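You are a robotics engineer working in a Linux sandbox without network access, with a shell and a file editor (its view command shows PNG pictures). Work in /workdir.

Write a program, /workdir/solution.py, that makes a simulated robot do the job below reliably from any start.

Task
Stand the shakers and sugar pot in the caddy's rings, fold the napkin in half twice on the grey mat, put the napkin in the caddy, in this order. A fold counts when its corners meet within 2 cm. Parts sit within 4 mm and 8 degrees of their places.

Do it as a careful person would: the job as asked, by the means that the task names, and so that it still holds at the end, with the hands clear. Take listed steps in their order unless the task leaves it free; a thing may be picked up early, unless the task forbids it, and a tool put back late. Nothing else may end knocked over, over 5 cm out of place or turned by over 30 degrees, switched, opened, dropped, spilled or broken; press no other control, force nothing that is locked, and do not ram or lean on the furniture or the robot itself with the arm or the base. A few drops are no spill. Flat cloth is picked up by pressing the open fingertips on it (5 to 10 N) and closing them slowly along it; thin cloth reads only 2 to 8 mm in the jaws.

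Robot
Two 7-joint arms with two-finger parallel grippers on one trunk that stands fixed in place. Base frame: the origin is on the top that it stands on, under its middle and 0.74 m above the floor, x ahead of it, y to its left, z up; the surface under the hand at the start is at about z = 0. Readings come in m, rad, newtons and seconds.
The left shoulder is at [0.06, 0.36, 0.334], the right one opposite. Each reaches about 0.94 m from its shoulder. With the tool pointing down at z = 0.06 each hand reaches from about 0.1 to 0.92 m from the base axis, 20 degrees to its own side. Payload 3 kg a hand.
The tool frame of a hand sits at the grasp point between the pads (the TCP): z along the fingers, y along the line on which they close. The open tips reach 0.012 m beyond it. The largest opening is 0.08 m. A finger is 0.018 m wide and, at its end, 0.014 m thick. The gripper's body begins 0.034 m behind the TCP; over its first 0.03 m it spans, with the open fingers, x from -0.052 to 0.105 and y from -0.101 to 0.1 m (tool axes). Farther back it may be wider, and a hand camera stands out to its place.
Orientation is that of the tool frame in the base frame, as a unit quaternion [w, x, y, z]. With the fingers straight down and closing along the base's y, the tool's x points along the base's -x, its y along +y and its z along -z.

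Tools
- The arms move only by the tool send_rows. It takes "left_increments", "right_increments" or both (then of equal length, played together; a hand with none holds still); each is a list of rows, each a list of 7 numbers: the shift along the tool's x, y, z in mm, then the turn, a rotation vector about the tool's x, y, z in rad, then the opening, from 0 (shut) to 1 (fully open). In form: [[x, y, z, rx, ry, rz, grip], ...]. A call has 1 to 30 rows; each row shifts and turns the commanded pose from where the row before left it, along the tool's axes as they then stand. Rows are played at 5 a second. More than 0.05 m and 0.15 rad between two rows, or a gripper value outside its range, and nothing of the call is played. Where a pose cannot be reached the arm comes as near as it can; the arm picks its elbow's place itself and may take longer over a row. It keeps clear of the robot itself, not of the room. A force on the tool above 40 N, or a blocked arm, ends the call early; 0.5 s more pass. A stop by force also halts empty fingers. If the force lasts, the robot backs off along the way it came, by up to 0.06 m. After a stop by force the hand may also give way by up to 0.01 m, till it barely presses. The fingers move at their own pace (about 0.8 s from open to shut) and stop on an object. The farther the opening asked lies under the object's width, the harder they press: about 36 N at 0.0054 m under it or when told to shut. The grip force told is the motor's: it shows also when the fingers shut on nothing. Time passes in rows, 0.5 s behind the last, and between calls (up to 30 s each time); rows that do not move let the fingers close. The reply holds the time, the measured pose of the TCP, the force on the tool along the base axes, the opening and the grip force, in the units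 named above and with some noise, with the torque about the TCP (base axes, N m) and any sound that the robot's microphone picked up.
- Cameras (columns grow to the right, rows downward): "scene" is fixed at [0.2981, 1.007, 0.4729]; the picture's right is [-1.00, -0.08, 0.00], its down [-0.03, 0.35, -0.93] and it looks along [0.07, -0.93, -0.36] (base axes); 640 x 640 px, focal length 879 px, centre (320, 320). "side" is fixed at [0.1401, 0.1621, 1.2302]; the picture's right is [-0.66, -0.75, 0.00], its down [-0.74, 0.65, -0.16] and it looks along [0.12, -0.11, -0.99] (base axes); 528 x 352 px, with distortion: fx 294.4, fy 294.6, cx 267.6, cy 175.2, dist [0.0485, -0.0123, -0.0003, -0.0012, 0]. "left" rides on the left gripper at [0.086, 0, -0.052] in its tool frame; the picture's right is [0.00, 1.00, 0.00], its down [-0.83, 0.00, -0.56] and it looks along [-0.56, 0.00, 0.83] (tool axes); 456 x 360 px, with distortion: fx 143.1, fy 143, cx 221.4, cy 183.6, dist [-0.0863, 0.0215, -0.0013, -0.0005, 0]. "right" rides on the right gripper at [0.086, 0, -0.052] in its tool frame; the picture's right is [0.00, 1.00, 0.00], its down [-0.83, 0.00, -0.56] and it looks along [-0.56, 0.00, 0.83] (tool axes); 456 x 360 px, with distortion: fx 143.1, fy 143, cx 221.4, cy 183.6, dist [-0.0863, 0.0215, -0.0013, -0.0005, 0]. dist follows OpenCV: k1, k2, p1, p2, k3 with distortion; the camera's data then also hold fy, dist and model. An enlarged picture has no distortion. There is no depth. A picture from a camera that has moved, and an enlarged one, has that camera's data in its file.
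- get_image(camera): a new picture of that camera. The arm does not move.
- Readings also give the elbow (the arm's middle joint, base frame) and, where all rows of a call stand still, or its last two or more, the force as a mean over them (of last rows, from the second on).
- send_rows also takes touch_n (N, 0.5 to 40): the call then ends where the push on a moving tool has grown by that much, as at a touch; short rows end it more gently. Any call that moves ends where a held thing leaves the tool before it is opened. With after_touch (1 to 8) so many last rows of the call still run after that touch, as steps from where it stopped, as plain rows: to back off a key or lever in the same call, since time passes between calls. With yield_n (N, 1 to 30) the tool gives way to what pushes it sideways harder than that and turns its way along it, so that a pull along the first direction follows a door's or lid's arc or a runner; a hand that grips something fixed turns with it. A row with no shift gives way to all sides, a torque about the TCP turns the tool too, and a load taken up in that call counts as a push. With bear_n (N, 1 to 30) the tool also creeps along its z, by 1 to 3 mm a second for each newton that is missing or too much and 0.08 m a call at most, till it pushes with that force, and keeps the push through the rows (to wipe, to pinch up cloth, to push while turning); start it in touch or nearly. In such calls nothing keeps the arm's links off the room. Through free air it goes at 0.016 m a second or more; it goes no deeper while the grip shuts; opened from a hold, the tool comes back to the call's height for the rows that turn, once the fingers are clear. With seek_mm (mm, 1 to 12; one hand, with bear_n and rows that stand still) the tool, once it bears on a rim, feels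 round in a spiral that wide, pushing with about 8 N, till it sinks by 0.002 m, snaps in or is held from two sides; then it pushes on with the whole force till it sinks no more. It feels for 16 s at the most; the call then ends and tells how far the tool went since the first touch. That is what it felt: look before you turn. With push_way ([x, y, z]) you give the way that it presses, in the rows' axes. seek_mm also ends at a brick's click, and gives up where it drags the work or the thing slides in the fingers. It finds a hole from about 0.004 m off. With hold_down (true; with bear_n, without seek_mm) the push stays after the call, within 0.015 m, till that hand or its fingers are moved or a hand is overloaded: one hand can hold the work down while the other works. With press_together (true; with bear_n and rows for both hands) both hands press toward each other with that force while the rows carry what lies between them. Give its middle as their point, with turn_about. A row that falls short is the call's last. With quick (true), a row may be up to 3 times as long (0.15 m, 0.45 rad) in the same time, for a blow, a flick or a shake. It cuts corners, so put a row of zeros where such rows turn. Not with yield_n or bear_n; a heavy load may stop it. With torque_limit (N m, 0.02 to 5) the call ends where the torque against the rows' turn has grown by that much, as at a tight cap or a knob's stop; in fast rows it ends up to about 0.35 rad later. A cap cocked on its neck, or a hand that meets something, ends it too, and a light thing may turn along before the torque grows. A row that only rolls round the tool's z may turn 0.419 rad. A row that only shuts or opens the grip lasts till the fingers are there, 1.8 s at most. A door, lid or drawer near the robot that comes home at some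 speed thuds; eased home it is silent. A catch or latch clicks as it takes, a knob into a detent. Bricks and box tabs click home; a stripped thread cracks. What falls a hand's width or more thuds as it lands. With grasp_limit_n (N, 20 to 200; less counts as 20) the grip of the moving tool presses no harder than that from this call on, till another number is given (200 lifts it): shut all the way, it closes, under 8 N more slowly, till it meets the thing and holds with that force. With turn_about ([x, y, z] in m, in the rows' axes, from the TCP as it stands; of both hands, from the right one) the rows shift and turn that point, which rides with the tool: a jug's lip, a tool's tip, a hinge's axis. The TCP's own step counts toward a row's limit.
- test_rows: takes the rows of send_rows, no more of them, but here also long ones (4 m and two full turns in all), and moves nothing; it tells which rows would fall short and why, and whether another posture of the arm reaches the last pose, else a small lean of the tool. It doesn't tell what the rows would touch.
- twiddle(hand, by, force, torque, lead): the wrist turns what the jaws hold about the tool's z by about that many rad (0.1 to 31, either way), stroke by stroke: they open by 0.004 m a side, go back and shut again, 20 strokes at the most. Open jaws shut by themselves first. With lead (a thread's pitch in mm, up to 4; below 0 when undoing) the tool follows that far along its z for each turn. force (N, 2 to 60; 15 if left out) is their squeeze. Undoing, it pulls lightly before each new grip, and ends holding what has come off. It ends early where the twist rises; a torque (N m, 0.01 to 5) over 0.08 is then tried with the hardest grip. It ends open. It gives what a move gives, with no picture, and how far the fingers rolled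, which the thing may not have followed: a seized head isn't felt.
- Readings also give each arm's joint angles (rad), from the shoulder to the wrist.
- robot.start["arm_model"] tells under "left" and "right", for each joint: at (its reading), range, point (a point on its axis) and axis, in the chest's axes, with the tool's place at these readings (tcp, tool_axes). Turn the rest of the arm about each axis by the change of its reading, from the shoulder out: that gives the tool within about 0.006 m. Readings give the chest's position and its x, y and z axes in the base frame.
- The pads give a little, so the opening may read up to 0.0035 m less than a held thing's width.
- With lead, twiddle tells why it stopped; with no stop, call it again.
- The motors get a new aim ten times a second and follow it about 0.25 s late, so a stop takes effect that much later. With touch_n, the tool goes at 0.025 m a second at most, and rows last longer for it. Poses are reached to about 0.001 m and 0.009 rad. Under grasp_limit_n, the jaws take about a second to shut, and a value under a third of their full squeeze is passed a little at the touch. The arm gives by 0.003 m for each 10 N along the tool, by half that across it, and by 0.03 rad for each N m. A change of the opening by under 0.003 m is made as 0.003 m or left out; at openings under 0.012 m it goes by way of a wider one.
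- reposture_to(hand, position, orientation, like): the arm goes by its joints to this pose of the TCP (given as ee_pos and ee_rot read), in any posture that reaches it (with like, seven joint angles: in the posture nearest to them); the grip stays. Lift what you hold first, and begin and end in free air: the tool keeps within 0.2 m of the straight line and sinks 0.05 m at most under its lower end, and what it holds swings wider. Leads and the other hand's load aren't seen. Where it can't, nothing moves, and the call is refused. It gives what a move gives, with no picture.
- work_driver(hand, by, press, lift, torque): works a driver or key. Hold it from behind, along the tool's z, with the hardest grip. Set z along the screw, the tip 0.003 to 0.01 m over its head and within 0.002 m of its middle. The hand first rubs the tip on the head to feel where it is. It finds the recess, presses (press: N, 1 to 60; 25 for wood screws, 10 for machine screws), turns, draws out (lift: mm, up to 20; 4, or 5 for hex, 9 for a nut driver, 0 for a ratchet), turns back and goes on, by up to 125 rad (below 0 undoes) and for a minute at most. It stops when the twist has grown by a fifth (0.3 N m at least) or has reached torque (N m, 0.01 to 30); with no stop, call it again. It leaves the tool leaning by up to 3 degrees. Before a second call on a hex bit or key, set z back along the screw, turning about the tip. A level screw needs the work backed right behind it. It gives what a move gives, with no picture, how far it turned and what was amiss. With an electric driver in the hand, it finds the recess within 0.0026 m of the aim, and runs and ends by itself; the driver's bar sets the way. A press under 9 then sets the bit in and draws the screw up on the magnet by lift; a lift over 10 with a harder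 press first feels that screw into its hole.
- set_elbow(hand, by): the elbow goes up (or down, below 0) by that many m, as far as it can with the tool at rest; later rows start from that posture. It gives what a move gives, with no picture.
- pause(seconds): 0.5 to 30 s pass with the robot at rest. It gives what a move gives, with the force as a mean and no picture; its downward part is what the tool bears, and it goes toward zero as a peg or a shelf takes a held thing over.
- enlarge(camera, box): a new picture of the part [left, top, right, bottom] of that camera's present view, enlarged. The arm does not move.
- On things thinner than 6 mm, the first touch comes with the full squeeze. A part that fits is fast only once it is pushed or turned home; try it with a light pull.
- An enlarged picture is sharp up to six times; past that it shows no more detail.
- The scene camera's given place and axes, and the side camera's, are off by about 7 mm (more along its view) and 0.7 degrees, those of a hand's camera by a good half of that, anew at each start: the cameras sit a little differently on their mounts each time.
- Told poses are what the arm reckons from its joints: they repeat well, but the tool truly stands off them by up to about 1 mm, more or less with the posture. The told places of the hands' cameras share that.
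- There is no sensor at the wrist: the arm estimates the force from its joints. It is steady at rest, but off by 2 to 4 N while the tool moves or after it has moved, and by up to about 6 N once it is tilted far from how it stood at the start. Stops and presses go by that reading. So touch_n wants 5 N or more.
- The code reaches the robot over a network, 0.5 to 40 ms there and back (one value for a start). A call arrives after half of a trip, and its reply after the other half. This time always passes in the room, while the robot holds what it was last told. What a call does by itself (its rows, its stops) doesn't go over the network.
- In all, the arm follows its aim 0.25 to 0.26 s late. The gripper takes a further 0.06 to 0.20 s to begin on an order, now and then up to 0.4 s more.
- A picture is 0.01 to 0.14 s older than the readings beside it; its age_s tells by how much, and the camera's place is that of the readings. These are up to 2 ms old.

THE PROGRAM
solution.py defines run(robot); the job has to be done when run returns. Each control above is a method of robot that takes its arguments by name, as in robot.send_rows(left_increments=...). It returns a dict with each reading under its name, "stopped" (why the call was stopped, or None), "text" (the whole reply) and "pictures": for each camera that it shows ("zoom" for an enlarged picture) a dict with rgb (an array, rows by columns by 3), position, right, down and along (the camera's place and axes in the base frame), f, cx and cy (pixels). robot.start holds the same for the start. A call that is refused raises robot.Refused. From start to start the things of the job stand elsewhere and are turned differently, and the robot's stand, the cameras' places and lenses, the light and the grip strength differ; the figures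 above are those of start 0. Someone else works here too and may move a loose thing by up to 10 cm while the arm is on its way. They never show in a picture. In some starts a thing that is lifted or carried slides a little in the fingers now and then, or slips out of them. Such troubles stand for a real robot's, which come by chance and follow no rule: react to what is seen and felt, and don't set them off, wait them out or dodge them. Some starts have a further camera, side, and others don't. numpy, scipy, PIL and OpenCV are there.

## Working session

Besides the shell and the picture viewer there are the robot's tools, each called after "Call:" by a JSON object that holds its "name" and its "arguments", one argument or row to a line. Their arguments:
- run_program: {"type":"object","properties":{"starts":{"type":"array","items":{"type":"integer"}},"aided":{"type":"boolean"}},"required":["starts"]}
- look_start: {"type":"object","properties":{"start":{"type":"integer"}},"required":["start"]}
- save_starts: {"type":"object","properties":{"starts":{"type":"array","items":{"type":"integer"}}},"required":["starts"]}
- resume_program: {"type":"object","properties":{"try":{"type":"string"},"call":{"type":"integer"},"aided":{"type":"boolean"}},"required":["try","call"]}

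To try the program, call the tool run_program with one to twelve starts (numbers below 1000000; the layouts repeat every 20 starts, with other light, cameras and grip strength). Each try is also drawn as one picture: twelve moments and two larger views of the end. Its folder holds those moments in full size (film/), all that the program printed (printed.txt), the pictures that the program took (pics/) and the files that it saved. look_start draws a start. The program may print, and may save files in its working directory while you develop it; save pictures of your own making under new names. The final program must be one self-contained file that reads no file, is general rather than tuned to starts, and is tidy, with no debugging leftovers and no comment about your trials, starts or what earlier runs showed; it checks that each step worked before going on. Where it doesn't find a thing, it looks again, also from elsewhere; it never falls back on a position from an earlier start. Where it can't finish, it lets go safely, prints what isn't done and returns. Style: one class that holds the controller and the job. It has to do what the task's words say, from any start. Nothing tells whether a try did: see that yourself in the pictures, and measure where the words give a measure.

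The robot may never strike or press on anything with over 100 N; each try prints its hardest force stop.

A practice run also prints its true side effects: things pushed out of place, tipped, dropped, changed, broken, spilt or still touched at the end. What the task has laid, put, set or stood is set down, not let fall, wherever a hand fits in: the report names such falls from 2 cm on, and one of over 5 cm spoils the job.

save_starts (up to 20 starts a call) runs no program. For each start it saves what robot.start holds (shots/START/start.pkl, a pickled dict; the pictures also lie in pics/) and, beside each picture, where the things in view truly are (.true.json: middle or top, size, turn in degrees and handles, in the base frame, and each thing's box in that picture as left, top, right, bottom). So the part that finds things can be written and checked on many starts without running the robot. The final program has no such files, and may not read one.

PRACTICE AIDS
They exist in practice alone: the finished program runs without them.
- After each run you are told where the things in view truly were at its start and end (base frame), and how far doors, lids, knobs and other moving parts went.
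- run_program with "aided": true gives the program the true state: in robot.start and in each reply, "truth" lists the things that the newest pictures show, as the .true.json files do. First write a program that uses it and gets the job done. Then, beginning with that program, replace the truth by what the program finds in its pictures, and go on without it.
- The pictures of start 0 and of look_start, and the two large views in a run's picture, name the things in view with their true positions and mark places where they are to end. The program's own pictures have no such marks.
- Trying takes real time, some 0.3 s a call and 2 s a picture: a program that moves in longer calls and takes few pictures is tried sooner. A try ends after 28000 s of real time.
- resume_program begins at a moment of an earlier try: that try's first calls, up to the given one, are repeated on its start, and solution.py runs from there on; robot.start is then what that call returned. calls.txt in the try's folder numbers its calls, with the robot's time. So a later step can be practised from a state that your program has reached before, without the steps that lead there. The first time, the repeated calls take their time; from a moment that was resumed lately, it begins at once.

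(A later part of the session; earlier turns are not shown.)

```bash
cd /workdir; cat src/00_head.py src/05_const.py src/45_hand.py src/60_ctrl.py
```

```text
"""Set the caddy: shakers and sugar pot into their rings, then the napkin, folded twice, into the tray."""
from collections import namedtuple

import cv2
import numpy as np
from scipy import ndimage
from scipy.optimize import least_squares, minimize
from scipy.spatial.transform import Rotation

HANDS = ("left", "right")
UP = np.array([0.0, 0.0, 1.0])
OTHER = {"left": "right", "right": "left"}
FULL_OPENING, CLEAR_HEIGHT, STEEP = 0.08, 0.15, 0.9
WRIST_MIDDLE, WRIST_RANGE = {"left": -0.785, "right": 0.785}, 2.7
SURVEY_POSES = (("right", (0.27, 0.24), (0.09, -0.28)), ("right", (0.27, 0.24), (0.05, -0.08)),
                ("left", (0.27, 0.24), (0.15, 0.23)), ("right", (0.3, -0.15), (0.12, -0.15)),
                ("left", (0.45, 0.2), (0.0, 0.12)), ("right", (0.4, -0.15), (0.03, 0.15)))

# The caddy's shape in its own frame: origin in the tray's middle, rings toward -x.
TRAY_HALF, TRAY_WALL, CADDY_FLOOR, CADDY_TOP = 0.1155, 0.004, 0.005, 0.026
RING_WALL = 0.0027
RINGS = (("shaker", (-0.147, -0.0777), 0.019), ("sugar pot", (-0.147, 0.0), 0.026),
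         ("shaker", (-0.147, 0.0777), 0.019))

# Outline (radius, height) of each thing, rims seen from the side, and its coloured band.
THINGS = {
    "shaker": {"radius": 0.017, "hold": 0.049, "band": (0.036, 0.046), "rims": ((0.0158, 0.0555),),
               "outline": ((0.0165, 0.0), (0.017, 0.05), (0.0158, 0.0655), (0.012, 0.07), (0.007, 0.073))},
    "sugar pot": {"radius": 0.024, "hold": 0.046, "band": (0.016, 0.034), "rims": ((0.022, 0.049), (0.022, 0.053)),
                  "outline": ((0.0235, 0.0), (0.024, 0.045), (0.022, 0.053))},
}
THING_TOP = 0.073
ANY_YAW = (None, *np.arange(24) * np.pi / 12)
Thing = namedtuple("Thing", "kind place yaw floor")
Corner = namedtuple("Corner", "point inward merit index")
NAPKIN = 0.335
# A grip: where the inner fingertip stands, the level direction from the outer tip to it, the direction along the edge
# away from the corner, how far that place is from the edge (flap) and from the corner (margin), and the tips' gap.
Grip = namedtuple("Grip", "place inward along rotation flap margin gap")
MARGIN, FLAP, RUN_UP, STROKE = 0.02, 0.035, 0.021, 0.074
SLIDE_MARGIN, FOLD_MARGIN, DOUBLE_MARGINS, DOUBLE_FLAP, SPINE_FLAP = 0.025, 0.04, (0.022, 0.031), 0.036, 0.04
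# The tool's height with its fingertips on the bare mat, and how much lower it aims to press on so many layers.
TIP_HEIGHT, TIP_THICKNESS, PRESS = 0.012, 0.014, {1: 0.002, 2: 0.002, 4: 0.003}
# A layer of the cloth, lying loose and under a fingertip.
LAYER, SQUASHED = 0.002, 0.0008
# For each fold, the arc on which the held edge comes down: how far short of its place, and how high.
LANDINGS = (((0.115, 0.1), (0.085, 0.07), (0.058, 0.043), (0.036, 0.026), (0.026, 0.022), (0.016, 0.019),
             (0.007, 0.015), (0.001, 0.01)),
            ((0.07, 0.112), (0.046, 0.082), (0.028, 0.047), (0.019, 0.026), (0.016, 0.022), (0.008, 0.019),
             (0.004, 0.015), (0.001, 0.01)))
# For each fold, how much farther and inward the hands go, for the cloth that the pinch and the fold take up.
ALLOWANCES = ({"left": (0.018, -0.007), "right": (0.008, 0.003)}, {"left": (0.011, -0.001), "right": (0.008, 0.001)})
TRAIL, ROUNDS = 0.045, 12


# ---------------------------------------------------------------- the hand's room

def hand_points(opening):
    """Points on the fingers, body, camera and wrist, in the tool frame."""
    def block(xs, ys, zs):
        return np.stack(np.meshgrid(xs, ys, zs), -1).reshape(-1, 3)

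    across = np.linspace(-0.101, 0.101, 15)
    parts = [block((-0.009, 0.009), np.outer((-1, 1), (opening / 2, opening / 2 + thick)).ravel(), z)
             for z, thick in ((0.012, 0.014), (-0.011, 0.02), (-0.034, 0.028))]
    parts += [block((-0.02, 0.0, 0.02), across, -0.034), block((-0.032, 0.032), across, (-0.05, -0.08, -0.11)),
              block(-0.052, (-0.02, 0.02), (-0.05, -0.085)),
              block((0.05, 0.07, 0.088, 0.105), (-0.015, 0.015), (-0.047, -0.066))]
    parts += [circle(np.zeros(2), 0.05, z, 10)[0] for z in (-0.12, -0.17, -0.22, -0.27)]
    return np.concatenate(parts)


def clearance(points, posts, fence):
    """Least distance of some points from upright posts (x, y, radius, bottom, top) and from the plane x = fence."""
    posts = np.asarray(posts, float)[:, None]
    beside = np.linalg.norm(points[:, :2] - posts[..., :2], axis=2) - posts[..., 2]
    above = np.maximum(points[:, 2] - posts[..., 4], posts[..., 3] - points[:, 2])
    return min(np.maximum(beside, above).min(), fence - points[:, 0].max())


def swept(points, poses):
    """Where points of the tool frame pass on the way through poses (position, rotation)."""
    passed = []
    for (a, first), (b, second) in zip(poses, poses[1:]):
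        swing = (first.inv() * second).as_rotvec()
        for part in np.linspace(0, 1, 2 + int(length(b - a) / 0.015 + length(swing) / 0.15)):
            passed.append(a + part * (b - a) + (first * Rotation.from_rotvec(part * swing)).apply(points))
    return np.concatenate(passed)


def backed_off(position, rotation, distance=0.1):
    return position - rotation.apply(distance * UP)


def yaw_of(rotation):
    return heading(rotation.apply([-1.0, 0.0, 0.0]))


class CaddyJob:
    """The controller of the two arms and their cameras, and the steps of the job."""

    def __init__(self, robot):
        self.robot = robot
        self.reading = start = robot.start
        self.opening = {hand: FULL_OPENING for hand in HANDS}
        self.shoulder = {hand: np.add(start["arm_model"][hand]["point"][0], start["chest position"]) for hand in HANDS}
        self.lens = {hand: (start["pictures"][hand], *self.pose(hand)) for hand in HANDS}
        self.mount = {hand: np.zeros(6) for hand in HANDS}
        self.mat = self.caddy = self.napkin = None
        self.loose, self.held = [], []
        self.filled = set()
        self.folds = 0
        self.tried, self.stretched = [], False

    # ------------------------------------------------------------ moving

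    def position(self, hand):
        return np.array(self.reading[hand + "_ee_pos"])

    def rotation(self, hand):
        return Rotation.from_quat(np.roll(self.reading[hand + "_ee_rot"], -1))

    def width(self, hand):
        return self.reading[hand + "_grip_width"]

    def bearing(self, hand, place):
        """The direction in which a place lies from the hand's shoulder."""
        return heading(place[:2] - self.shoulder[hand][:2])

    def wrist_turn(self, hand, place, yaw):
        """How far the wrist is turned from the middle of its range with the hand's back facing yaw."""
        return wrap(yaw - self.bearing(hand, place) - WRIST_MIDDLE[hand])

    def reaches(self, hand, position, rotation):
        """A quick estimate of whether the arm can take a pose."""
        wrist = backed_off(position, rotation, 0.207) - self.shoulder[hand]
        turn = self.wrist_turn(hand, position, yaw_of(rotation))
        return length(wrist) < 0.79 and length(wrist[:2]) > 0.33 and abs(turn) < WRIST_RANGE

    def rows_for(self, paths, step, turn):
        """Rows that take hands together through waypoints (position, rotation, opening), and where each row ends.

        None keeps a part of a waypoint as it was.
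        """
        now = {hand: (*self.pose(hand), self.opening[hand]) for hand in paths}
        rows, places = ({hand: [] for hand in paths} for _ in range(2))
        for leg in zip(*paths.values()):
            goal = {hand: [old if new is None else new for old, new in zip(now[hand], (*point, None, None))]
                    for hand, point in zip(paths, leg)}
            shift = {hand: goal[hand][0] - now[hand][0] for hand in paths}
            swing = {hand: (now[hand][1].inv() * goal[hand][1]).as_rotvec() for hand in paths}
            count = int(np.ceil(max(max(length(shift[hand]) / step, length(swing[hand]) / turn, 1) for hand in paths)))
            for hand in paths:
                for k, opening in enumerate(np.linspace(now[hand][2], goal[hand][2], count + 1)[1:]):
                    rotation = now[hand][1] * Rotation.from_rotvec(swing[hand] * k / count)
                    rows[hand].append([*rotation.inv().apply(shift[hand]) * 1000 / count, *swing[hand] / count,
                                       np.clip(opening / FULL_OPENING, 0, 1)])
                    places[hand].append(now[hand][0] + shift[hand] * (k + 1) / count)
            now = goal
        return {hand: np.array(rows[hand]) for hand in paths}, places

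    def move(self, paths, step=0.045, turn=0.14, **options):
        """Play waypoints. Returns whether an asked-for touch ended the move; any other stop is an error."""
        rows, places = self.rows_for(paths, step, turn)
        for first in range(0, len(next(iter(rows.values()))), 30):
            part = {hand: rows[hand][first:first + 30] for hand in paths}
            self.reading = self.robot.send_rows(**{hand + "_increments": part[hand].tolist() for hand in paths},
                                                **options)
            self.opening.update({hand: part[hand][-1, 6] * FULL_OPENING for hand in paths})
            stopped = self.reading["stopped"]
            if stopped and ("as was asked" in stopped or "seek_mm" in options):
                return True
            if stopped:
                raise RuntimeError(stopped)
            if any(length(self.position(hand) - places[hand][first:first + 30][-1]) > 0.012 for hand in paths):
                raise RuntimeError("an arm fell short of its aim")
        return False

    def route(self, hand, start, end, height):
        """Poses from one to another: up to a height, across with the wrist turning inside its range, and down."""
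        shoulder = self.shoulder[hand]
        first, last = (at(position, max(position[2], height)) for position, _ in (start, end))
        yaws = [self.bearing(hand, position) + WRIST_MIDDLE[hand] + self.wrist_turn(hand, position, yaw_of(rotation))
                for position, rotation in (start, end)]
        leans = [Rotation.from_euler("z", -yaw) * rotation for yaw, (_, rotation) in zip(yaws, (start, end))]
        halfway = Rotation.from_euler("z", np.mean(yaws)) * Rotation.concatenate(leans).mean()
        middle = (first + last) / 2 - shoulder
        middle[:2] *= max(1.0, min(0.42, *(length((p - shoulder)[:2]) for p in (first, last))) / length(middle[:2]))
        return [(first, start[1]), (shoulder + middle, halfway), (last, end[1]), end]

    def pose(self, hand):
        return self.position(hand), self.rotation(hand)

    def travel(self, hand, position, rotation, opening=None, height=CLEAR_HEIGHT, step=0.045):
        up, across, *down = self.route(hand, self.pose(hand), (position, rotation), height)
        self.move({hand: [up, (*across, opening), *down]}, step)

    def lower(self, hand, height, force=6):
        """Go straight down toward a height until the tool or its load touches; whether it did."""
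        return self.move({hand: [(at(self.position(hand), height),)]}, touch_n=force)

    def feasible(self, paths):
        rows, _ = self.rows_for(paths, 0.2, 0.6)
        reply = self.robot.test_rows(**{hand + "_increments": rows[hand].tolist() for hand in paths})
        return "fall short" not in reply["text"]

    def set_opening(self, openings, **options):
        self.move({hand: [(None, None, opening)] * 3 for hand, opening in openings.items()}, **options)

    def attempt(self, step, *arguments, **options):
        """Run a step; whether it went through without trouble."""
        try:
            step(*arguments, **options)
        except (RuntimeError, self.robot.Refused) as trouble:
            print(f"Trouble: {trouble}")
            return False
        return True

    def settle_at(self, hand, position, rotation, opening):
        """Go to a pose in free air and see to it that the elbow stands upright there."""
        there = (length(self.position(hand) - position) < 0.02
                 or self.attempt(self.travel, hand, position, rotation, opening))
        if not there or np.abs(self.reading[hand + "_joint angles"])[[2, 4]].max() > 0.3:
            turn = self.wrist_turn(hand, position, yaw_of(rotation)) + WRIST_MIDDLE[hand]
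            mirror = -1.0 if hand == "left" else 1.0
            self.reading = self.robot.reposture_to(
                hand=hand, position=position.tolist(), orientation=np.roll(rotation.as_quat(), 1).tolist(),
                like=[mirror * self.bearing(hand, position), 0.0, 0.0, 2.4, 0.0, 0.9, -mirror * turn])

    def park(self, hand):
        """Take a hand out of the other's way."""
        outward = 0.6 if hand == "left" else -0.6
        self.settle_at(hand, at(self.shoulder[hand][:2] + 0.38 * direction(outward), 0.3), pointing_down(outward),
                       FULL_OPENING)

    def park_both(self):
        for hand in sorted(HANDS, key=lambda hand: self.position(hand)[1] * (1 if hand == "right" else -1)):
            self.attempt(self.park, hand)

    # ------------------------------------------------------------ looking

    def look(self, hand, centre, half, top=0.0):
        """An enlarged view, by a hand's camera, of the box round a place on the table."""
        picture, position, rotation = self.lens[hand]
        points = np.array([at(centre[:2] + half * np.array([x, y]), z)
                           for x in (-1, 0, 1) for y in (-1, 0, 1) for z in (0.0, top)])
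        as_at_start = position + (rotation * self.rotation(hand).inv()).apply(points - self.position(hand))
        lens = make_view(picture)
        rays = np.clip((project(lens, as_at_start) - lens["centre"]) / lens["f"], -2, 2)
        square = (rays ** 2).sum(1, keepdims=True)
        pixels = lens["centre"] + lens["f"] * rays * (1 + picture["dist"][0] * square + picture["dist"][1] * square ** 2)
        size = np.array(picture["rgb"].shape[1::-1])
        low = np.clip(pixels.min(0), 0, size - 40)
        box = np.r_[low, np.clip(pixels.max(0), low + 40, size)]
        zoom = self.robot.enlarge(camera=hand, box=box.astype(int).tolist())["pictures"]["zoom"]
        return make_view(zoom, self.mount[hand])

    def look_from_above(self, hand, centre, half, shift=(0.05, 0.0), yaw=0.0, pitch=0.3, top=0.0):
        self.travel(hand, at(centre[:2] + np.array(shift), 0.33), pointing_down(yaw, pitch), FULL_OPENING)
        return self.look(hand, centre, half, top)

    def find_workplace(self):
        """Find the mat, and learn from its edges how the hands' cameras sit on their mounts."""
        self.park("left")
        for centre in ((0.4, -0.25), (0.4, -0.05), (0.4, -0.45), (0.35, 0.1)):
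            mat = find_mat(self.look_from_above("right", np.array(centre), 0.45))
            if mat is not None:
                break
        else:
            raise RuntimeError("the mat wasn't found")
        pictures = []
        for hand, shift, yaw, pitch in (("right", (0.1, -0.11), 0.0, 0.45), ("right", (0.1, 0.13), 0.0, 0.35),
                                        ("right", (0.05, 0.08), np.pi / 2, 0.45), ("left", (0.02, 0.23), 0.0, 0.3),
                                        ("left", (0.02, 0.13), -np.pi / 2, 0.3)):
            if hand == "left":
                self.park("right")
            view = self.look_from_above(hand, mat, mat[3:] / 2 + 0.05, shift, yaw, pitch)
            pictures.append((hand, view["picture"]))
        self.mat, self.mount, share = fit_mounts(pictures, mat)
        if share < 0.4:
            raise RuntimeError("the mat's edges weren't seen clearly")
        self.park("left")
```

```bash
cd /workdir; cat src/80_napkin.py src/90_run.py
```

```text
    # ------------------------------------------------------------ handling cloth

    def on_mat(self, ahead, from_left):
        """The place on the mat that lies so far ahead of its middle and so far in from its left edge."""
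        return in_frame(self.mat, (ahead, self.mat[4] / 2 - from_left))

    def lane(self, far, ahead):
        """A place for the napkin's middle line, far in from the mat's left edge and at least so far from the trunk."""
        return self.on_mat(max(0.02, ahead - self.mat[0]), far)

    def lane_end(self):
        """How far in from the mat's left edge both hands can go together."""
        return min(0.315, self.on_mat(0.0, 0.0)[1] - self.shoulder["right"][1] - 0.03)

    def cloth_in(self, view, z):
        return outline_of(view, hide_caddy(view, cloth_mask(view), self.caddy), z)

    def see_napkin(self):
        """The outline of the whole napkin, from above."""
        self.park("left")
        centres = [self.on_mat(-0.1, -0.1), self.on_mat(0.02, 0.2), self.caddy[:2], self.on_mat(-0.05, -0.25),
                   self.on_mat(0.02, 0.38)]
        for centre in centres if self.napkin is None else [self.napkin] + centres:
            for half in (0.27, 0.33):
                stand = np.clip(centre, self.on_mat(-0.03, 0.33), [self.on_mat(0.1, 0.0)[0], self.caddy[1]])
                view = self.look_from_above("right", centre, half, stand - centre + [0.05, 0.0], top=0.02)
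                z = LAYER * 2 ** self.folds
                outline = self.cloth_in(view, z)
                if outline is None or area_of(outline) < 0.08 * NAPKIN ** 2:
                    break
                pixels, centre = project(view, at(outline, z)), outline.mean(0)
                if pixels.min() > 3 and np.all(pixels.max(0) < np.array(view["rgb"].shape[1::-1]) - 4):
                    self.napkin = centre
                    trueK(self, "seen%d" % self.folds, False)  #D
                    return outline
        raise RuntimeError("the napkin wasn't found")

    def edge_grip(self, hand, corner, way, backs, pitches=(0.0, 0.25, -0.2), margin=MARGIN):
        """A grip beside a corner, on the edge that leaves it anticlockwise (way 1) or clockwise (-1); None if none.

        The back of the hand faces along that edge (back 1) or the other way (-1).
        """
        along, inward = turned(corner.inward, -way * np.pi / 4), turned(corner.inward, way * np.pi / 4)
        if corner.point[1] < self.on_mat(0.0, self.mat[4] - 0.04)[1]:
            return None
        for pitch in pitches:
            for back in backs:
                grip = Grip(corner.point + margin * along + FLAP * inward, inward, along,
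                            pointing_down(heading(back * along), pitch), FLAP, margin, FLAP + RUN_UP)
                position, rotation, opening = astride(grip, z=0.004)
                points = position + rotation.apply(hand_points(opening))
                own, other = (length(position[:2] - self.shoulder[side][:2]) for side in (hand, OTHER[hand]))
                if (own > 0.37 and other > 0.26 and self.reaches(hand, position, rotation)
                        and clearance(points, self.posts(None), self.fence()) > 0.003):
                    return grip
        return None

    def way_to(self, hand, grip):
        """Poses from where the hand is to above a grip; the turning is done a little short of it."""
        position, rotation, opening = astride(grip, z=0.07)
        return [(*pose, opening) for pose in self.route(hand, self.pose(hand), (position - [0.015, 0.0, 0.0], rotation),
                                                        CLEAR_HEIGHT)]

    def can_pinch(self, grips):
        return self.feasible({hand: self.way_to(hand, grip) + [astride(grip), (at(grip.place, 0.18),)]
                              for hand, grip in grips.items()})

    def hover(self, grips):
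        self.move({hand: self.way_to(hand, grip) for hand, grip in grips.items()})

    def aim(self, grips, layers):
        """Hover over grips and fit them to the napkin's edges as the hands see them from there."""
        self.hover(grips)
        aimed = {}
        for hand, grip in grips.items():
            view = self.look(hand, shifted(grip, -grip.flap / 2).place, 0.03 + max(grip.flap, grip.margin))
            z = LAYER * (1 + layers) / 2
            side = edge_offset(view, shifted(grip, -0.008, -grip.margin).place, -grip.along, z)
            inside = max(0.0, 0.012 - grip.margin - (side or 0.0))
            front = edge_offset(view, shifted(grip, -grip.flap, inside).place, -grip.inward, z)
            print("aim", hand, front, side)  #D
            if front is None or (side is None and grip.margin < FOLD_MARGIN):
                raise RuntimeError("the napkin isn't where it was")
            outside = (view["eye"][:2] - grip.place) @ grip.along < 0
            aimed[hand] = shifted(grip, -front, -(side or 0.0) * outside)
        trueK(self, "aimed", False); print("w aim", *[(shifted(g, -g.flap, -g.margin).place * 1000).round() for g in aimed.values()])  #D
        return aimed

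    def pinch(self, grips, layers=1):
        """Pick up the cloth from above some grips; a hand that misses it tries again farther in."""
        for hand in grips:
            self.bend_wrist(hand)
        for deeper in (0.0, 0.012):
            missing = {hand: shifted(grip, deeper)._replace(flap=grip.flap + deeper, gap=grip.gap + deeper)
                       for hand, grip in grips.items() if not self.holds_cloth(hand)}
            if missing:
                self.close_on(missing, layers)
                grips = {**grips, **missing}
        self.held = list(grips)
        self.check_hold()
        return grips

    def bend_wrist(self, hand):
        """Swing the elbow out if the wrist is nearly straight: like that the arm can't tell how hard it presses."""
        if abs(self.reading[hand + "_joint angles"][5]) < 0.3:
            self.reading = self.robot.set_elbow(hand=hand, by=-0.05)

    def close_on(self, grips, layers):
        """Press the open fingertips down and bring the outer one slowly to the inner one."""
        down, left = [(1.0, z) for z in (0.04, 0.03, 0.02, 0.008, 0.003, 0.0, 0.0, 0.0)], 1.0
        rows = round(max(grip.gap for grip in grips.values()) / 0.0045)
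        for _ in range(3):
            closing = [(part, 0.0) for part in np.linspace(left, 0, 2 + int(rows * left))[1:]]
            if self.attempt(self.move, {hand: [astride(grip, layers, *station) for station in down + closing]
                                        for hand, grip in grips.items()}, grasp_limit_n=200):
                break
            down, left = [], min(1.0, max(self.width(hand) / grip.gap for hand, grip in grips.items()))
        print("press", [(self.position(hand)[2], self.reading[hand + "_ft_force"][2], self.reading[hand + "_joint angles"][5]) for hand in grips])  #D
        self.opening.update(dict.fromkeys(grips, 0.0))
        self.attempt(self.move, {hand: [(self.position(hand) + z * UP,) for z in (0.006, 0.014)] for hand in grips})
        print("w pinch", [self.width(hand) for hand in grips]); print("tcp", [self.position(h).tolist() for h in HANDS])  #D

    def holds_cloth(self, hand):
        return self.opening[hand] == 0 and self.width(hand) > 0.0006

    def check_hold(self):
        if not all(self.holds_cloth(hand) for hand in self.held):
            raise RuntimeError("the napkin isn't in the fingers")

    def carry(self, grips, stations, step=0.015):
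        """Take the hands through stations, each the arguments of a waypoint relative to their grips."""
        self.move({hand: [waypoint(grip, *station) for station in stations] for hand, grip in grips.items()}, step)
        self.check_hold()

    def drop_edge(self, grips, layers):
        """Set the held edge down at the grips, on top of some layers, let it go, smooth it and lift the hands."""
        floor = LAYER * layers
        self.carry(grips, ((0.0, floor + 0.007), (0.0, floor + 0.002)))
        trueK(self, "laid")  #D
        self.held = []
        self.carry(grips, [(0.005, floor + 0.002, 0.01), *[(0.011, floor + 0.003, 0.026)] * 2,
                           (0.011, floor + 0.035, 0.026)], 0.02)
        self.smooth({hand: shifted(grip, grip.flap) for hand, grip in grips.items()}, layers)
        self.lift_hands(grips)
        for hand, grip in sorted(grips.items(), reverse=True):
            if grip.margin > 0.03:
                self.smooth_corner(hand, grip, layers)

    def smooth_corner(self, hand, grip, layers):
        """Stroke out the corner beside the place of a grip."""
        outward = unit(grip.inward - grip.along)
        yaw = yaw_of(grip.rotation) + wrap(heading(outward) - heading(grip.inward))
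        corner = grip._replace(place=shifted(grip, grip.flap, -grip.margin).place, inward=outward,
                               rotation=pointing_down(yaw))
        if hand == "left":
            self.park("right")
        above = waypoint(corner, -STROKE, 0.08)
        self.move({hand: [(at(above[0], 0.14), corner.rotation), above]})
        self.bend_wrist(hand)
        self.smooth({hand: corner}, layers)
        self.lift_hands([hand])

    def smooth(self, grips, layers):
        """Pin the cloth with one fingertip, a stroke short of the grips, and stroke it out to them with the other."""
        down = [(-STROKE, LAYER * layers + z, 0.0) for z in (0.035, 0.035, 0.02, 0.008, 0.003)]
        stroke = [(opening / 2 - STROKE, SQUASHED * layers + 0.00025, opening, 0.0055)
                  for opening in (0.0, *np.linspace(0.0, FULL_OPENING, 12), FULL_OPENING)]
        self.attempt(self.carry, grips, down + stroke, 0.02)

    def lay_edge(self, grips):
        """Make the next fold: bring the held edge down on the free one in an arc, and leave it there."""
        print("w at", *[(shifted(g, g.flap, -g.margin).place * 1000).round() for g in grips.values()])  #D
        layers = 2 * 2 ** self.folds
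        grips = {hand: shifted(grip, *ALLOWANCES[self.folds][hand]) for hand, grip in grips.items()}
        self.carry(grips, [(-short, LAYER * layers + z) for short, z in LANDINGS[self.folds]])
        self.folds += 1
        self.drop_edge(grips, layers)

    def lift_hands(self, hands):
        """Lift hands from the cloth; the left one backs out from under the right arm as it rises."""
        ways = {"left": ((0.0, 0.0, 0.035), (0.0, 0.02, 0.06), (0.0, 0.13, 0.17)),
                "right": ((0.0, 0.0, 0.035), (0.0, 0.0, 0.08), (-0.02, 0.0, 0.2))}
        self.move({hand: [(at(self.position(hand)[:2] + (x, y), max(z, self.position(hand)[2])),)
                          for x, y, z in ways[hand]] for hand in hands})

    # ------------------------------------------------------------ spreading the napkin

    def novelty(self, point):
        return -0.35 * sum(length(point - place) < 0.04 for place in self.tried)

    def slide_across(self, corners):
        """Press the shut fingertips on a corner and slide the napkin by it to the other side of the mat."""
        beside = self.napkin[1] > self.on_mat(0.0, 0.0)[1]
        goals = [self.on_mat(0.535 - self.mat[0], 0.4), self.on_mat(-0.04, 0.42), self.on_mat(0.1, 0.1), self.on_mat(-0.08, 0.08)]
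        goal = max(goals, key=lambda place: length(place - self.napkin))
        for corner in sorted(corners, key=lambda c: c.inward @ unit(goal - c.point) - c.merit - self.novelty(c.point)):
            for hand, way in ((hand, way) for hand in HANDS[::-1] for way in ((-1,) if beside else (-1, 1))):
                grip = self.edge_grip(hand, corner, way, (1, -1), margin=SLIDE_MARGIN)
                if grip and self.reaches(hand, at(goal, 0.02), grip.rotation):
                    self.tried.append(corner.point)
                    self.park(OTHER[hand])
                    self.hover({hand: grip})
                    self.bend_wrist(hand)
                    grip = shifted(grip, -0.015)
                    self.carry({hand: grip}, [(0.0, z) for z in (0.06, 0.06, 0.04, 0.02, 0.008, 0.003, 0.0005, 0.0005)], 0.045)
                    way = [grip.place + (goal - grip.place) * [part ** 2, part] for part in np.linspace(0.2, 1, 5)]
                    self.move({hand: [waypoint(grip._replace(place=place), 0.0, 0.0005) for place in way]}, 0.02)
                    self.napkin, self.tried = goal - 0.2 * unit(goal - grip.place), []
                    self.lift_hands([hand])
                    return
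        raise RuntimeError("no corner of the napkin can be reached")

    def corner_pair(self, corners, rim, flat):
        """The two corners likeliest to be neighbours, and grips for both hands at them; None if there are none."""
        pairs = []
        for first in corners:
            for second in corners:
                span = length(second.point - first.point)
                way = 1 if (second.index - first.index) % rim < rim / 2 else -1
                if 0.21 < span < NAPKIN + 0.035 and unit(second.point - first.point) @ unit([1.0, -1.0]) > -0.35:
                    margin = FOLD_MARGIN if flat else MARGIN
                    apart = np.interp(span - 2 * margin, (0.194, 0.254), (0.2, 0.0))
                    grips = {"left": self.edge_grip("left", first, way, (1,), (-apart, 0.0, 0.25), margin),
                             "right": self.edge_grip("right", second, -way, (-1,), (apart, 0.25, -0.2), margin)}
                    merit = sum(corner.merit + self.novelty(corner.point) * (not flat) for corner in (first, second))
                    if all(grips.values()):
                        pairs.append((merit + 3 * min(span, NAPKIN) + (second.point - first.point)[0] / span,
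                                      [first.point, second.point], grips))
        pairs.sort(key=lambda pair: -pair[0])
        return next((pair[1:] for pair in pairs if self.can_pinch(pair[-1])), None)

    def stretch(self, grips):
        """Press the shut fingertips on two corners and draw them apart, which opens pleats between them."""
        grips = {hand: shifted(grip, 0.012 - grip.flap, 0.008 - grip.margin) for hand, grip in grips.items()}
        slack = NAPKIN - 0.01 - length(grips["right"].place - grips["left"].place)
        pressed = SQUASHED - PRESS[1] / 2
        self.hover(grips)
        self.move({hand: [waypoint(grip, 0.0, z) for z in (0.05, 0.05, 0.04, 0.02, 0.008, 0.003, pressed, pressed)]
                   + [waypoint(shifted(grip, -0.4 * part * slack, -part * share * slack), 0.0, pressed)
                      for part in np.linspace(0, 1, 9)]
                   for (hand, grip), share in zip(grips.items(), (0.3, 0.7))})
        self.lift_hands(grips)

    def swing(self, stations, *arguments, **options):
        """Take both hands through stations: their middle, height, span from left to right hand, and lean apart."""
        def pose(side, middle, z, span, lean):
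            if lean is None:
                return at(middle + side * span / 2, z), None
            pitch = lean * (side < 0) * np.interp(middle[1] - self.shoulder["right"][1], (0.07, 0.22), (0.8, 0.0))
            pitch += side * np.interp(length(span), (0.21, 0.29), (0.22, 0.0))
            return (at(middle + side * span / 2, z),
                    leaning(pointing_down(heading(span), pitch), lean * (0.85 - 0.15 * side), -side * left_of(span)))

        self.move({hand: [pose(side, *station) for station in stations] for hand, side in zip(HANDS, (-1, 1))},
                  *arguments, **options)
        self.check_hold()

    def span(self):
        return (self.position("right") - self.position("left"))[:2]

    def as_held(self, grips):
        """Grips of a long edge, moved to where the upright hands now hold it."""
        along = unit(self.span())
        return {hand: grip._replace(place=self.position(hand)[:2], inward=-left_of(along), along=way * along,
                                    rotation=self.rotation(hand)) for (hand, grip), way in zip(grips.items(), (1, -1))}

    def hang(self, grips):
        """Lift the napkin by two pinched corners and pull it taut over the mat's left edge. Returns the hands' span."""
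        across, start = direction(self.mat[2]), self.lane(0.02, 0.412)
        span, full = grips["right"].place - grips["left"].place, NAPKIN - sum(grip.margin for grip in grips.values())
        middle, width = grips["left"].place + span / 2, min(length(span), full - 0.009) - 0.003
        aside = middle + [0.0, max(0.0, start[1] - 0.07 - grips["left"].place[1])]
        self.swing([(middle, 0.05, span, None), (aside, 0.17, span, 0.15),
                    ((aside + start) / 2, 0.28, width * unit(unit(span) + across), 0.4),
                    (start, 0.37, width * across, 0.4)], 0.035)
        for _ in range(2):
            if length(self.span()) < full - 0.008:
                self.swing([(start, 0.37, (full + 0.016) * across, None)], touch_n=5)
        print("w span", self.span(), [self.reading[hand + "_ft_force"] for hand in HANDS])  #D
        return (length(self.span()) - 0.004) * across

    def lay_out(self, grips, span):
        """Lay the hanging napkin out over the mat from left to right, and let go."""
        end = self.lane_end() + 0.02
        self.swing([(self.lane(far, 0.44), z, span, lean) for far, z, lean in
                    ((0.0, 0.35, 0.35), (0.03, 0.315, 0.35), (0.11, 0.27, 0.35), (0.24, 0.12, 0.15),
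                     (end - 0.025, 0.05, 0.0))], 0.03)
        self.napkin = self.lane(0.2, 0.44)
        grips = {hand: shifted(grip, 0.025) for hand, grip in self.as_held(grips).items()}
        self.tried = [shifted(grip, grip.flap, -grip.margin).place for grip in grips.values()]
        self.drop_edge(grips, 1)

    # ------------------------------------------------------------ folding

    def corners_near(self, expected, reach, half):
        """The ends of the napkin's free edge, each as the hand on its side sees it; None for one that doesn't lie well."""
        along, found = unit(expected[1] - expected[0]), []
        for hand, place, side in zip(HANDS, expected, (-1, 1)):
            outline = self.cloth_in(self.look(hand, place, half), 0.007)
            corners = [corner for corner in ([] if outline is None else corners_of(outline))
                       if length(corner.point - place) < reach and corner.inward @ (left_of(along) - side * along) > 1.0]
            print("w free", hand, (place * 1000).round(), [((c.point * 1000).round(), round(c.merit, 2)) for c in corners])  #D
            best = max(corners, key=lambda corner: corner.merit, default=None)
            found.append(best.point if best and best.merit > 0.2 else None)
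        trueK(self, "mid", False)  #D
        return found

    def fold_flat(self, grips):
        """Draw the flat napkin toward the mat's left edge by the held edge and lay that on the free one.

        Returns False, with the edge still held, if the free corners don't lie well.
        """
        far, span = self.lane_end(), length(self.span()) * direction(self.mat[2])
        self.swing([((self.position("left") + self.position("right"))[:2] / 2, 0.06, self.span(), None)]
                   + [(self.lane(far - back, 0.39), z, span, 0.0)
                      for back, z in ((0.27, 0.125), (0.305, 0.125), (0.26, 0.125), (0.235, 0.12))], 0.02)
        middle = self.lane(far - 0.075, 0.39)
        target = self.corners_near([middle + side * unit(span) * NAPKIN / 2 for side in (-1, 1)], 0.06, 0.11)
        if any(corner is None for corner in target) or length(target[1] - target[0]) < 0.92 * NAPKIN:
            return False
        self.napkin = np.mean(target, 0) + NAPKIN / 4 * left_of(unit(span))
        self.lay_edge(over_edge(self.as_held(grips), target))
        return True

    def fold_once(self, outline):
        """Bring the napkin a stage nearer to its first fold: onto the mat, spread out, or folded."""
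        corners = corners_of(outline)
        share = area_of(outline) / NAPKIN ** 2
        flat = is_flat(corners, share)
        print("open", round(share, 2), flat, [((c.point * 1000).round().astype(int).tolist(), round(c.merit, 2)) for c in corners])  #D
        pair = self.corner_pair(corners, len(outline), flat) if share > 0.33 else None
        if pair is None:
            return self.slide_across(corners)
        points, grips = pair
        self.stretched = not self.stretched and share > 0.6 and length(points[1] - points[0]) < NAPKIN - 0.025
        if self.stretched:
            return self.stretch(grips)
        self.tried += points
        if flat and grips["left"].inward[1] < -0.8:
            keep(self)  #D
            grips = self.pinch(self.aim(grips, 1))
            trueK(self, "held")  #D
            if self.fold_flat(grips):
                return
        else:
            self.hover(grips)
            grips = self.pinch(grips)
        self.lay_out(grips, self.hang(grips))

    def fold_again(self, corners):
        """Fold the far end of the halved napkin onto its near end, after drawing that away from the trunk."""
        grips = self.pinch(back_to_back(self.aim(far_edge_grips(corners), 2)), 2)
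        trueK(self, "held")  #D
        right = grips["right"]
        top = right.place[0] - min(self.fence() - 0.11, 0.6)
        self.carry(grips, ((0.0, 0.02), (top, 0.19), (top + 0.02, 0.125), (top + 0.04, 0.115)))
        expected = corners[0] - ((corners[0] - right.place) @ right.inward - top - 0.2) * right.inward
        outline = self.cloth_in(self.look("right", expected, 0.11), 0.005)
        corner = None if outline is None else corner_toward(outline, right.inward - right.along)
        trueK(self, "mid", False)  #D
        if corner is None or length(corner - expected) > 0.07:
            raise RuntimeError("the near end of the napkin doesn't lie well")
        shift = corner - shifted(right, right.flap, -right.margin).place
        self.napkin = corner + NAPKIN / 4 * (right.along - right.inward)
        self.lay_edge({hand: grip._replace(place=grip.place + shift) for hand, grip in grips.items()})

    def put_in_caddy(self, corners):
        """Pinch all layers at the napkin's closed edge and trail it low over the tray's wall."""
        self.park("right")
        self.hover({"left": spine_grip(corners)})
        view = self.look("left", corners.mean(0), 0.13)
        outline = self.cloth_in(view, 4 * LAYER)
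        print("aim4", None if outline is None else ((quadrangle(outline) - corners) * 1000).round().tolist())  #D
        if outline is None or length(quadrangle(outline)[2:].mean(0) - corners[2:].mean(0)) > 0.02:
            raise RuntimeError("the napkin isn't where it was")
        grip = self.pinch({"left": spine_grip(corners)}, 4)["left"]
        trueK(self, "held")  #D
        end = grip._replace(place=in_frame(self.caddy, (0.002, 0.095 - grip.flap)),
                            inward=-left_of(direction(self.caddy[2])), rotation=pointing_down(self.caddy[2]))
        before = waypoint(end, 0.245, TRAIL)
        self.move({"left": [waypoint(grip, -0.01, 0.025), (at((grip.place + before[0][:2]) / 2, TRAIL),), before]}, 0.012)
        self.check_hold()
        self.napkin = self.caddy[:2]
        self.carry({"left": end}, ((0.135, TRAIL), (0.075, 0.04), (0.01, 0.025), (0.0, 0.012), (0.0, CADDY_FLOOR + 0.004)), 0.012)
        trueK(self, "laid")  #D
        self.held, wide = [], grip.flap + 0.005
        self.attempt(self.carry, {"left": end}, [(-part * wide / 2, CADDY_FLOOR + 4 * SQUASHED - 0.002, part * wide)
                                                 for part in (0.0, *np.linspace(0, 1, 12), 1.0)])
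        self.move({"left": [(self.position("left") + z * UP,) for z in (0.01, 0.03, 0.1)]}, 0.02)

    def in_caddy(self, outline):
        """Whether an outline is that of the folded napkin, lying within the tray's walls."""
        box = bounding_box(outline)
        reach = np.abs(turned(outline - self.caddy[:2], -self.caddy[2])).max()
        print("tray", box, reach, area_of(outline) / NAPKIN ** 2)  #D
        return reach < TRAY_HALF + 0.003 and area_of(outline) > max(0.14 * NAPKIN ** 2, 0.75 * box[3] * box[4])

    def release_cloth(self):
        """After a trouble: bring down what is still held of the napkin, let it go and take the hands away."""
        holding, self.held = [hand for hand in HANDS if self.holds_cloth(hand) and hand in self.held], []
        if holding:
            self.attempt(self.move, {hand: [(at(self.position(hand), 0.04),)] for hand in holding}, touch_n=12)
            self.attempt(self.set_opening, dict.fromkeys(holding, 0.03))
        low = [hand for hand in HANDS if self.position(hand)[2] < CLEAR_HEIGHT - 0.01]
        if low:
            self.attempt(self.lift_hands, low)
        self.park_both()

    def serve_napkin(self):
        for _ in range(ROUNDS):
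            try:
                outline = self.see_napkin()
                if self.folds == 2 and self.in_caddy(outline):
                    return
                if self.folds and not is_folded(outline, self.folds):
                    print("bad fold")  #D
                keep(self)  #D
                if self.folds == 0:
                    self.fold_once(outline)
                elif self.folds == 1:
                    self.fold_again(quadrangle(outline))
                else:
                    self.put_in_caddy(quadrangle(outline))
            except (RuntimeError, self.robot.Refused) as trouble:
                print(f"Trouble: {trouble}")
                self.release_cloth()
        raise RuntimeError("the napkin isn't folded and in the caddy")

    # ------------------------------------------------------------ the job

    def do(self):
        try:
            self.find_workplace()
            self.stand_things()
            self.serve_napkin()
        except (RuntimeError, self.robot.Refused) as trouble:
            print(f"Not done: {trouble}")
        self.park_both()


def run(robot):
    CaddyJob(robot).do()
```

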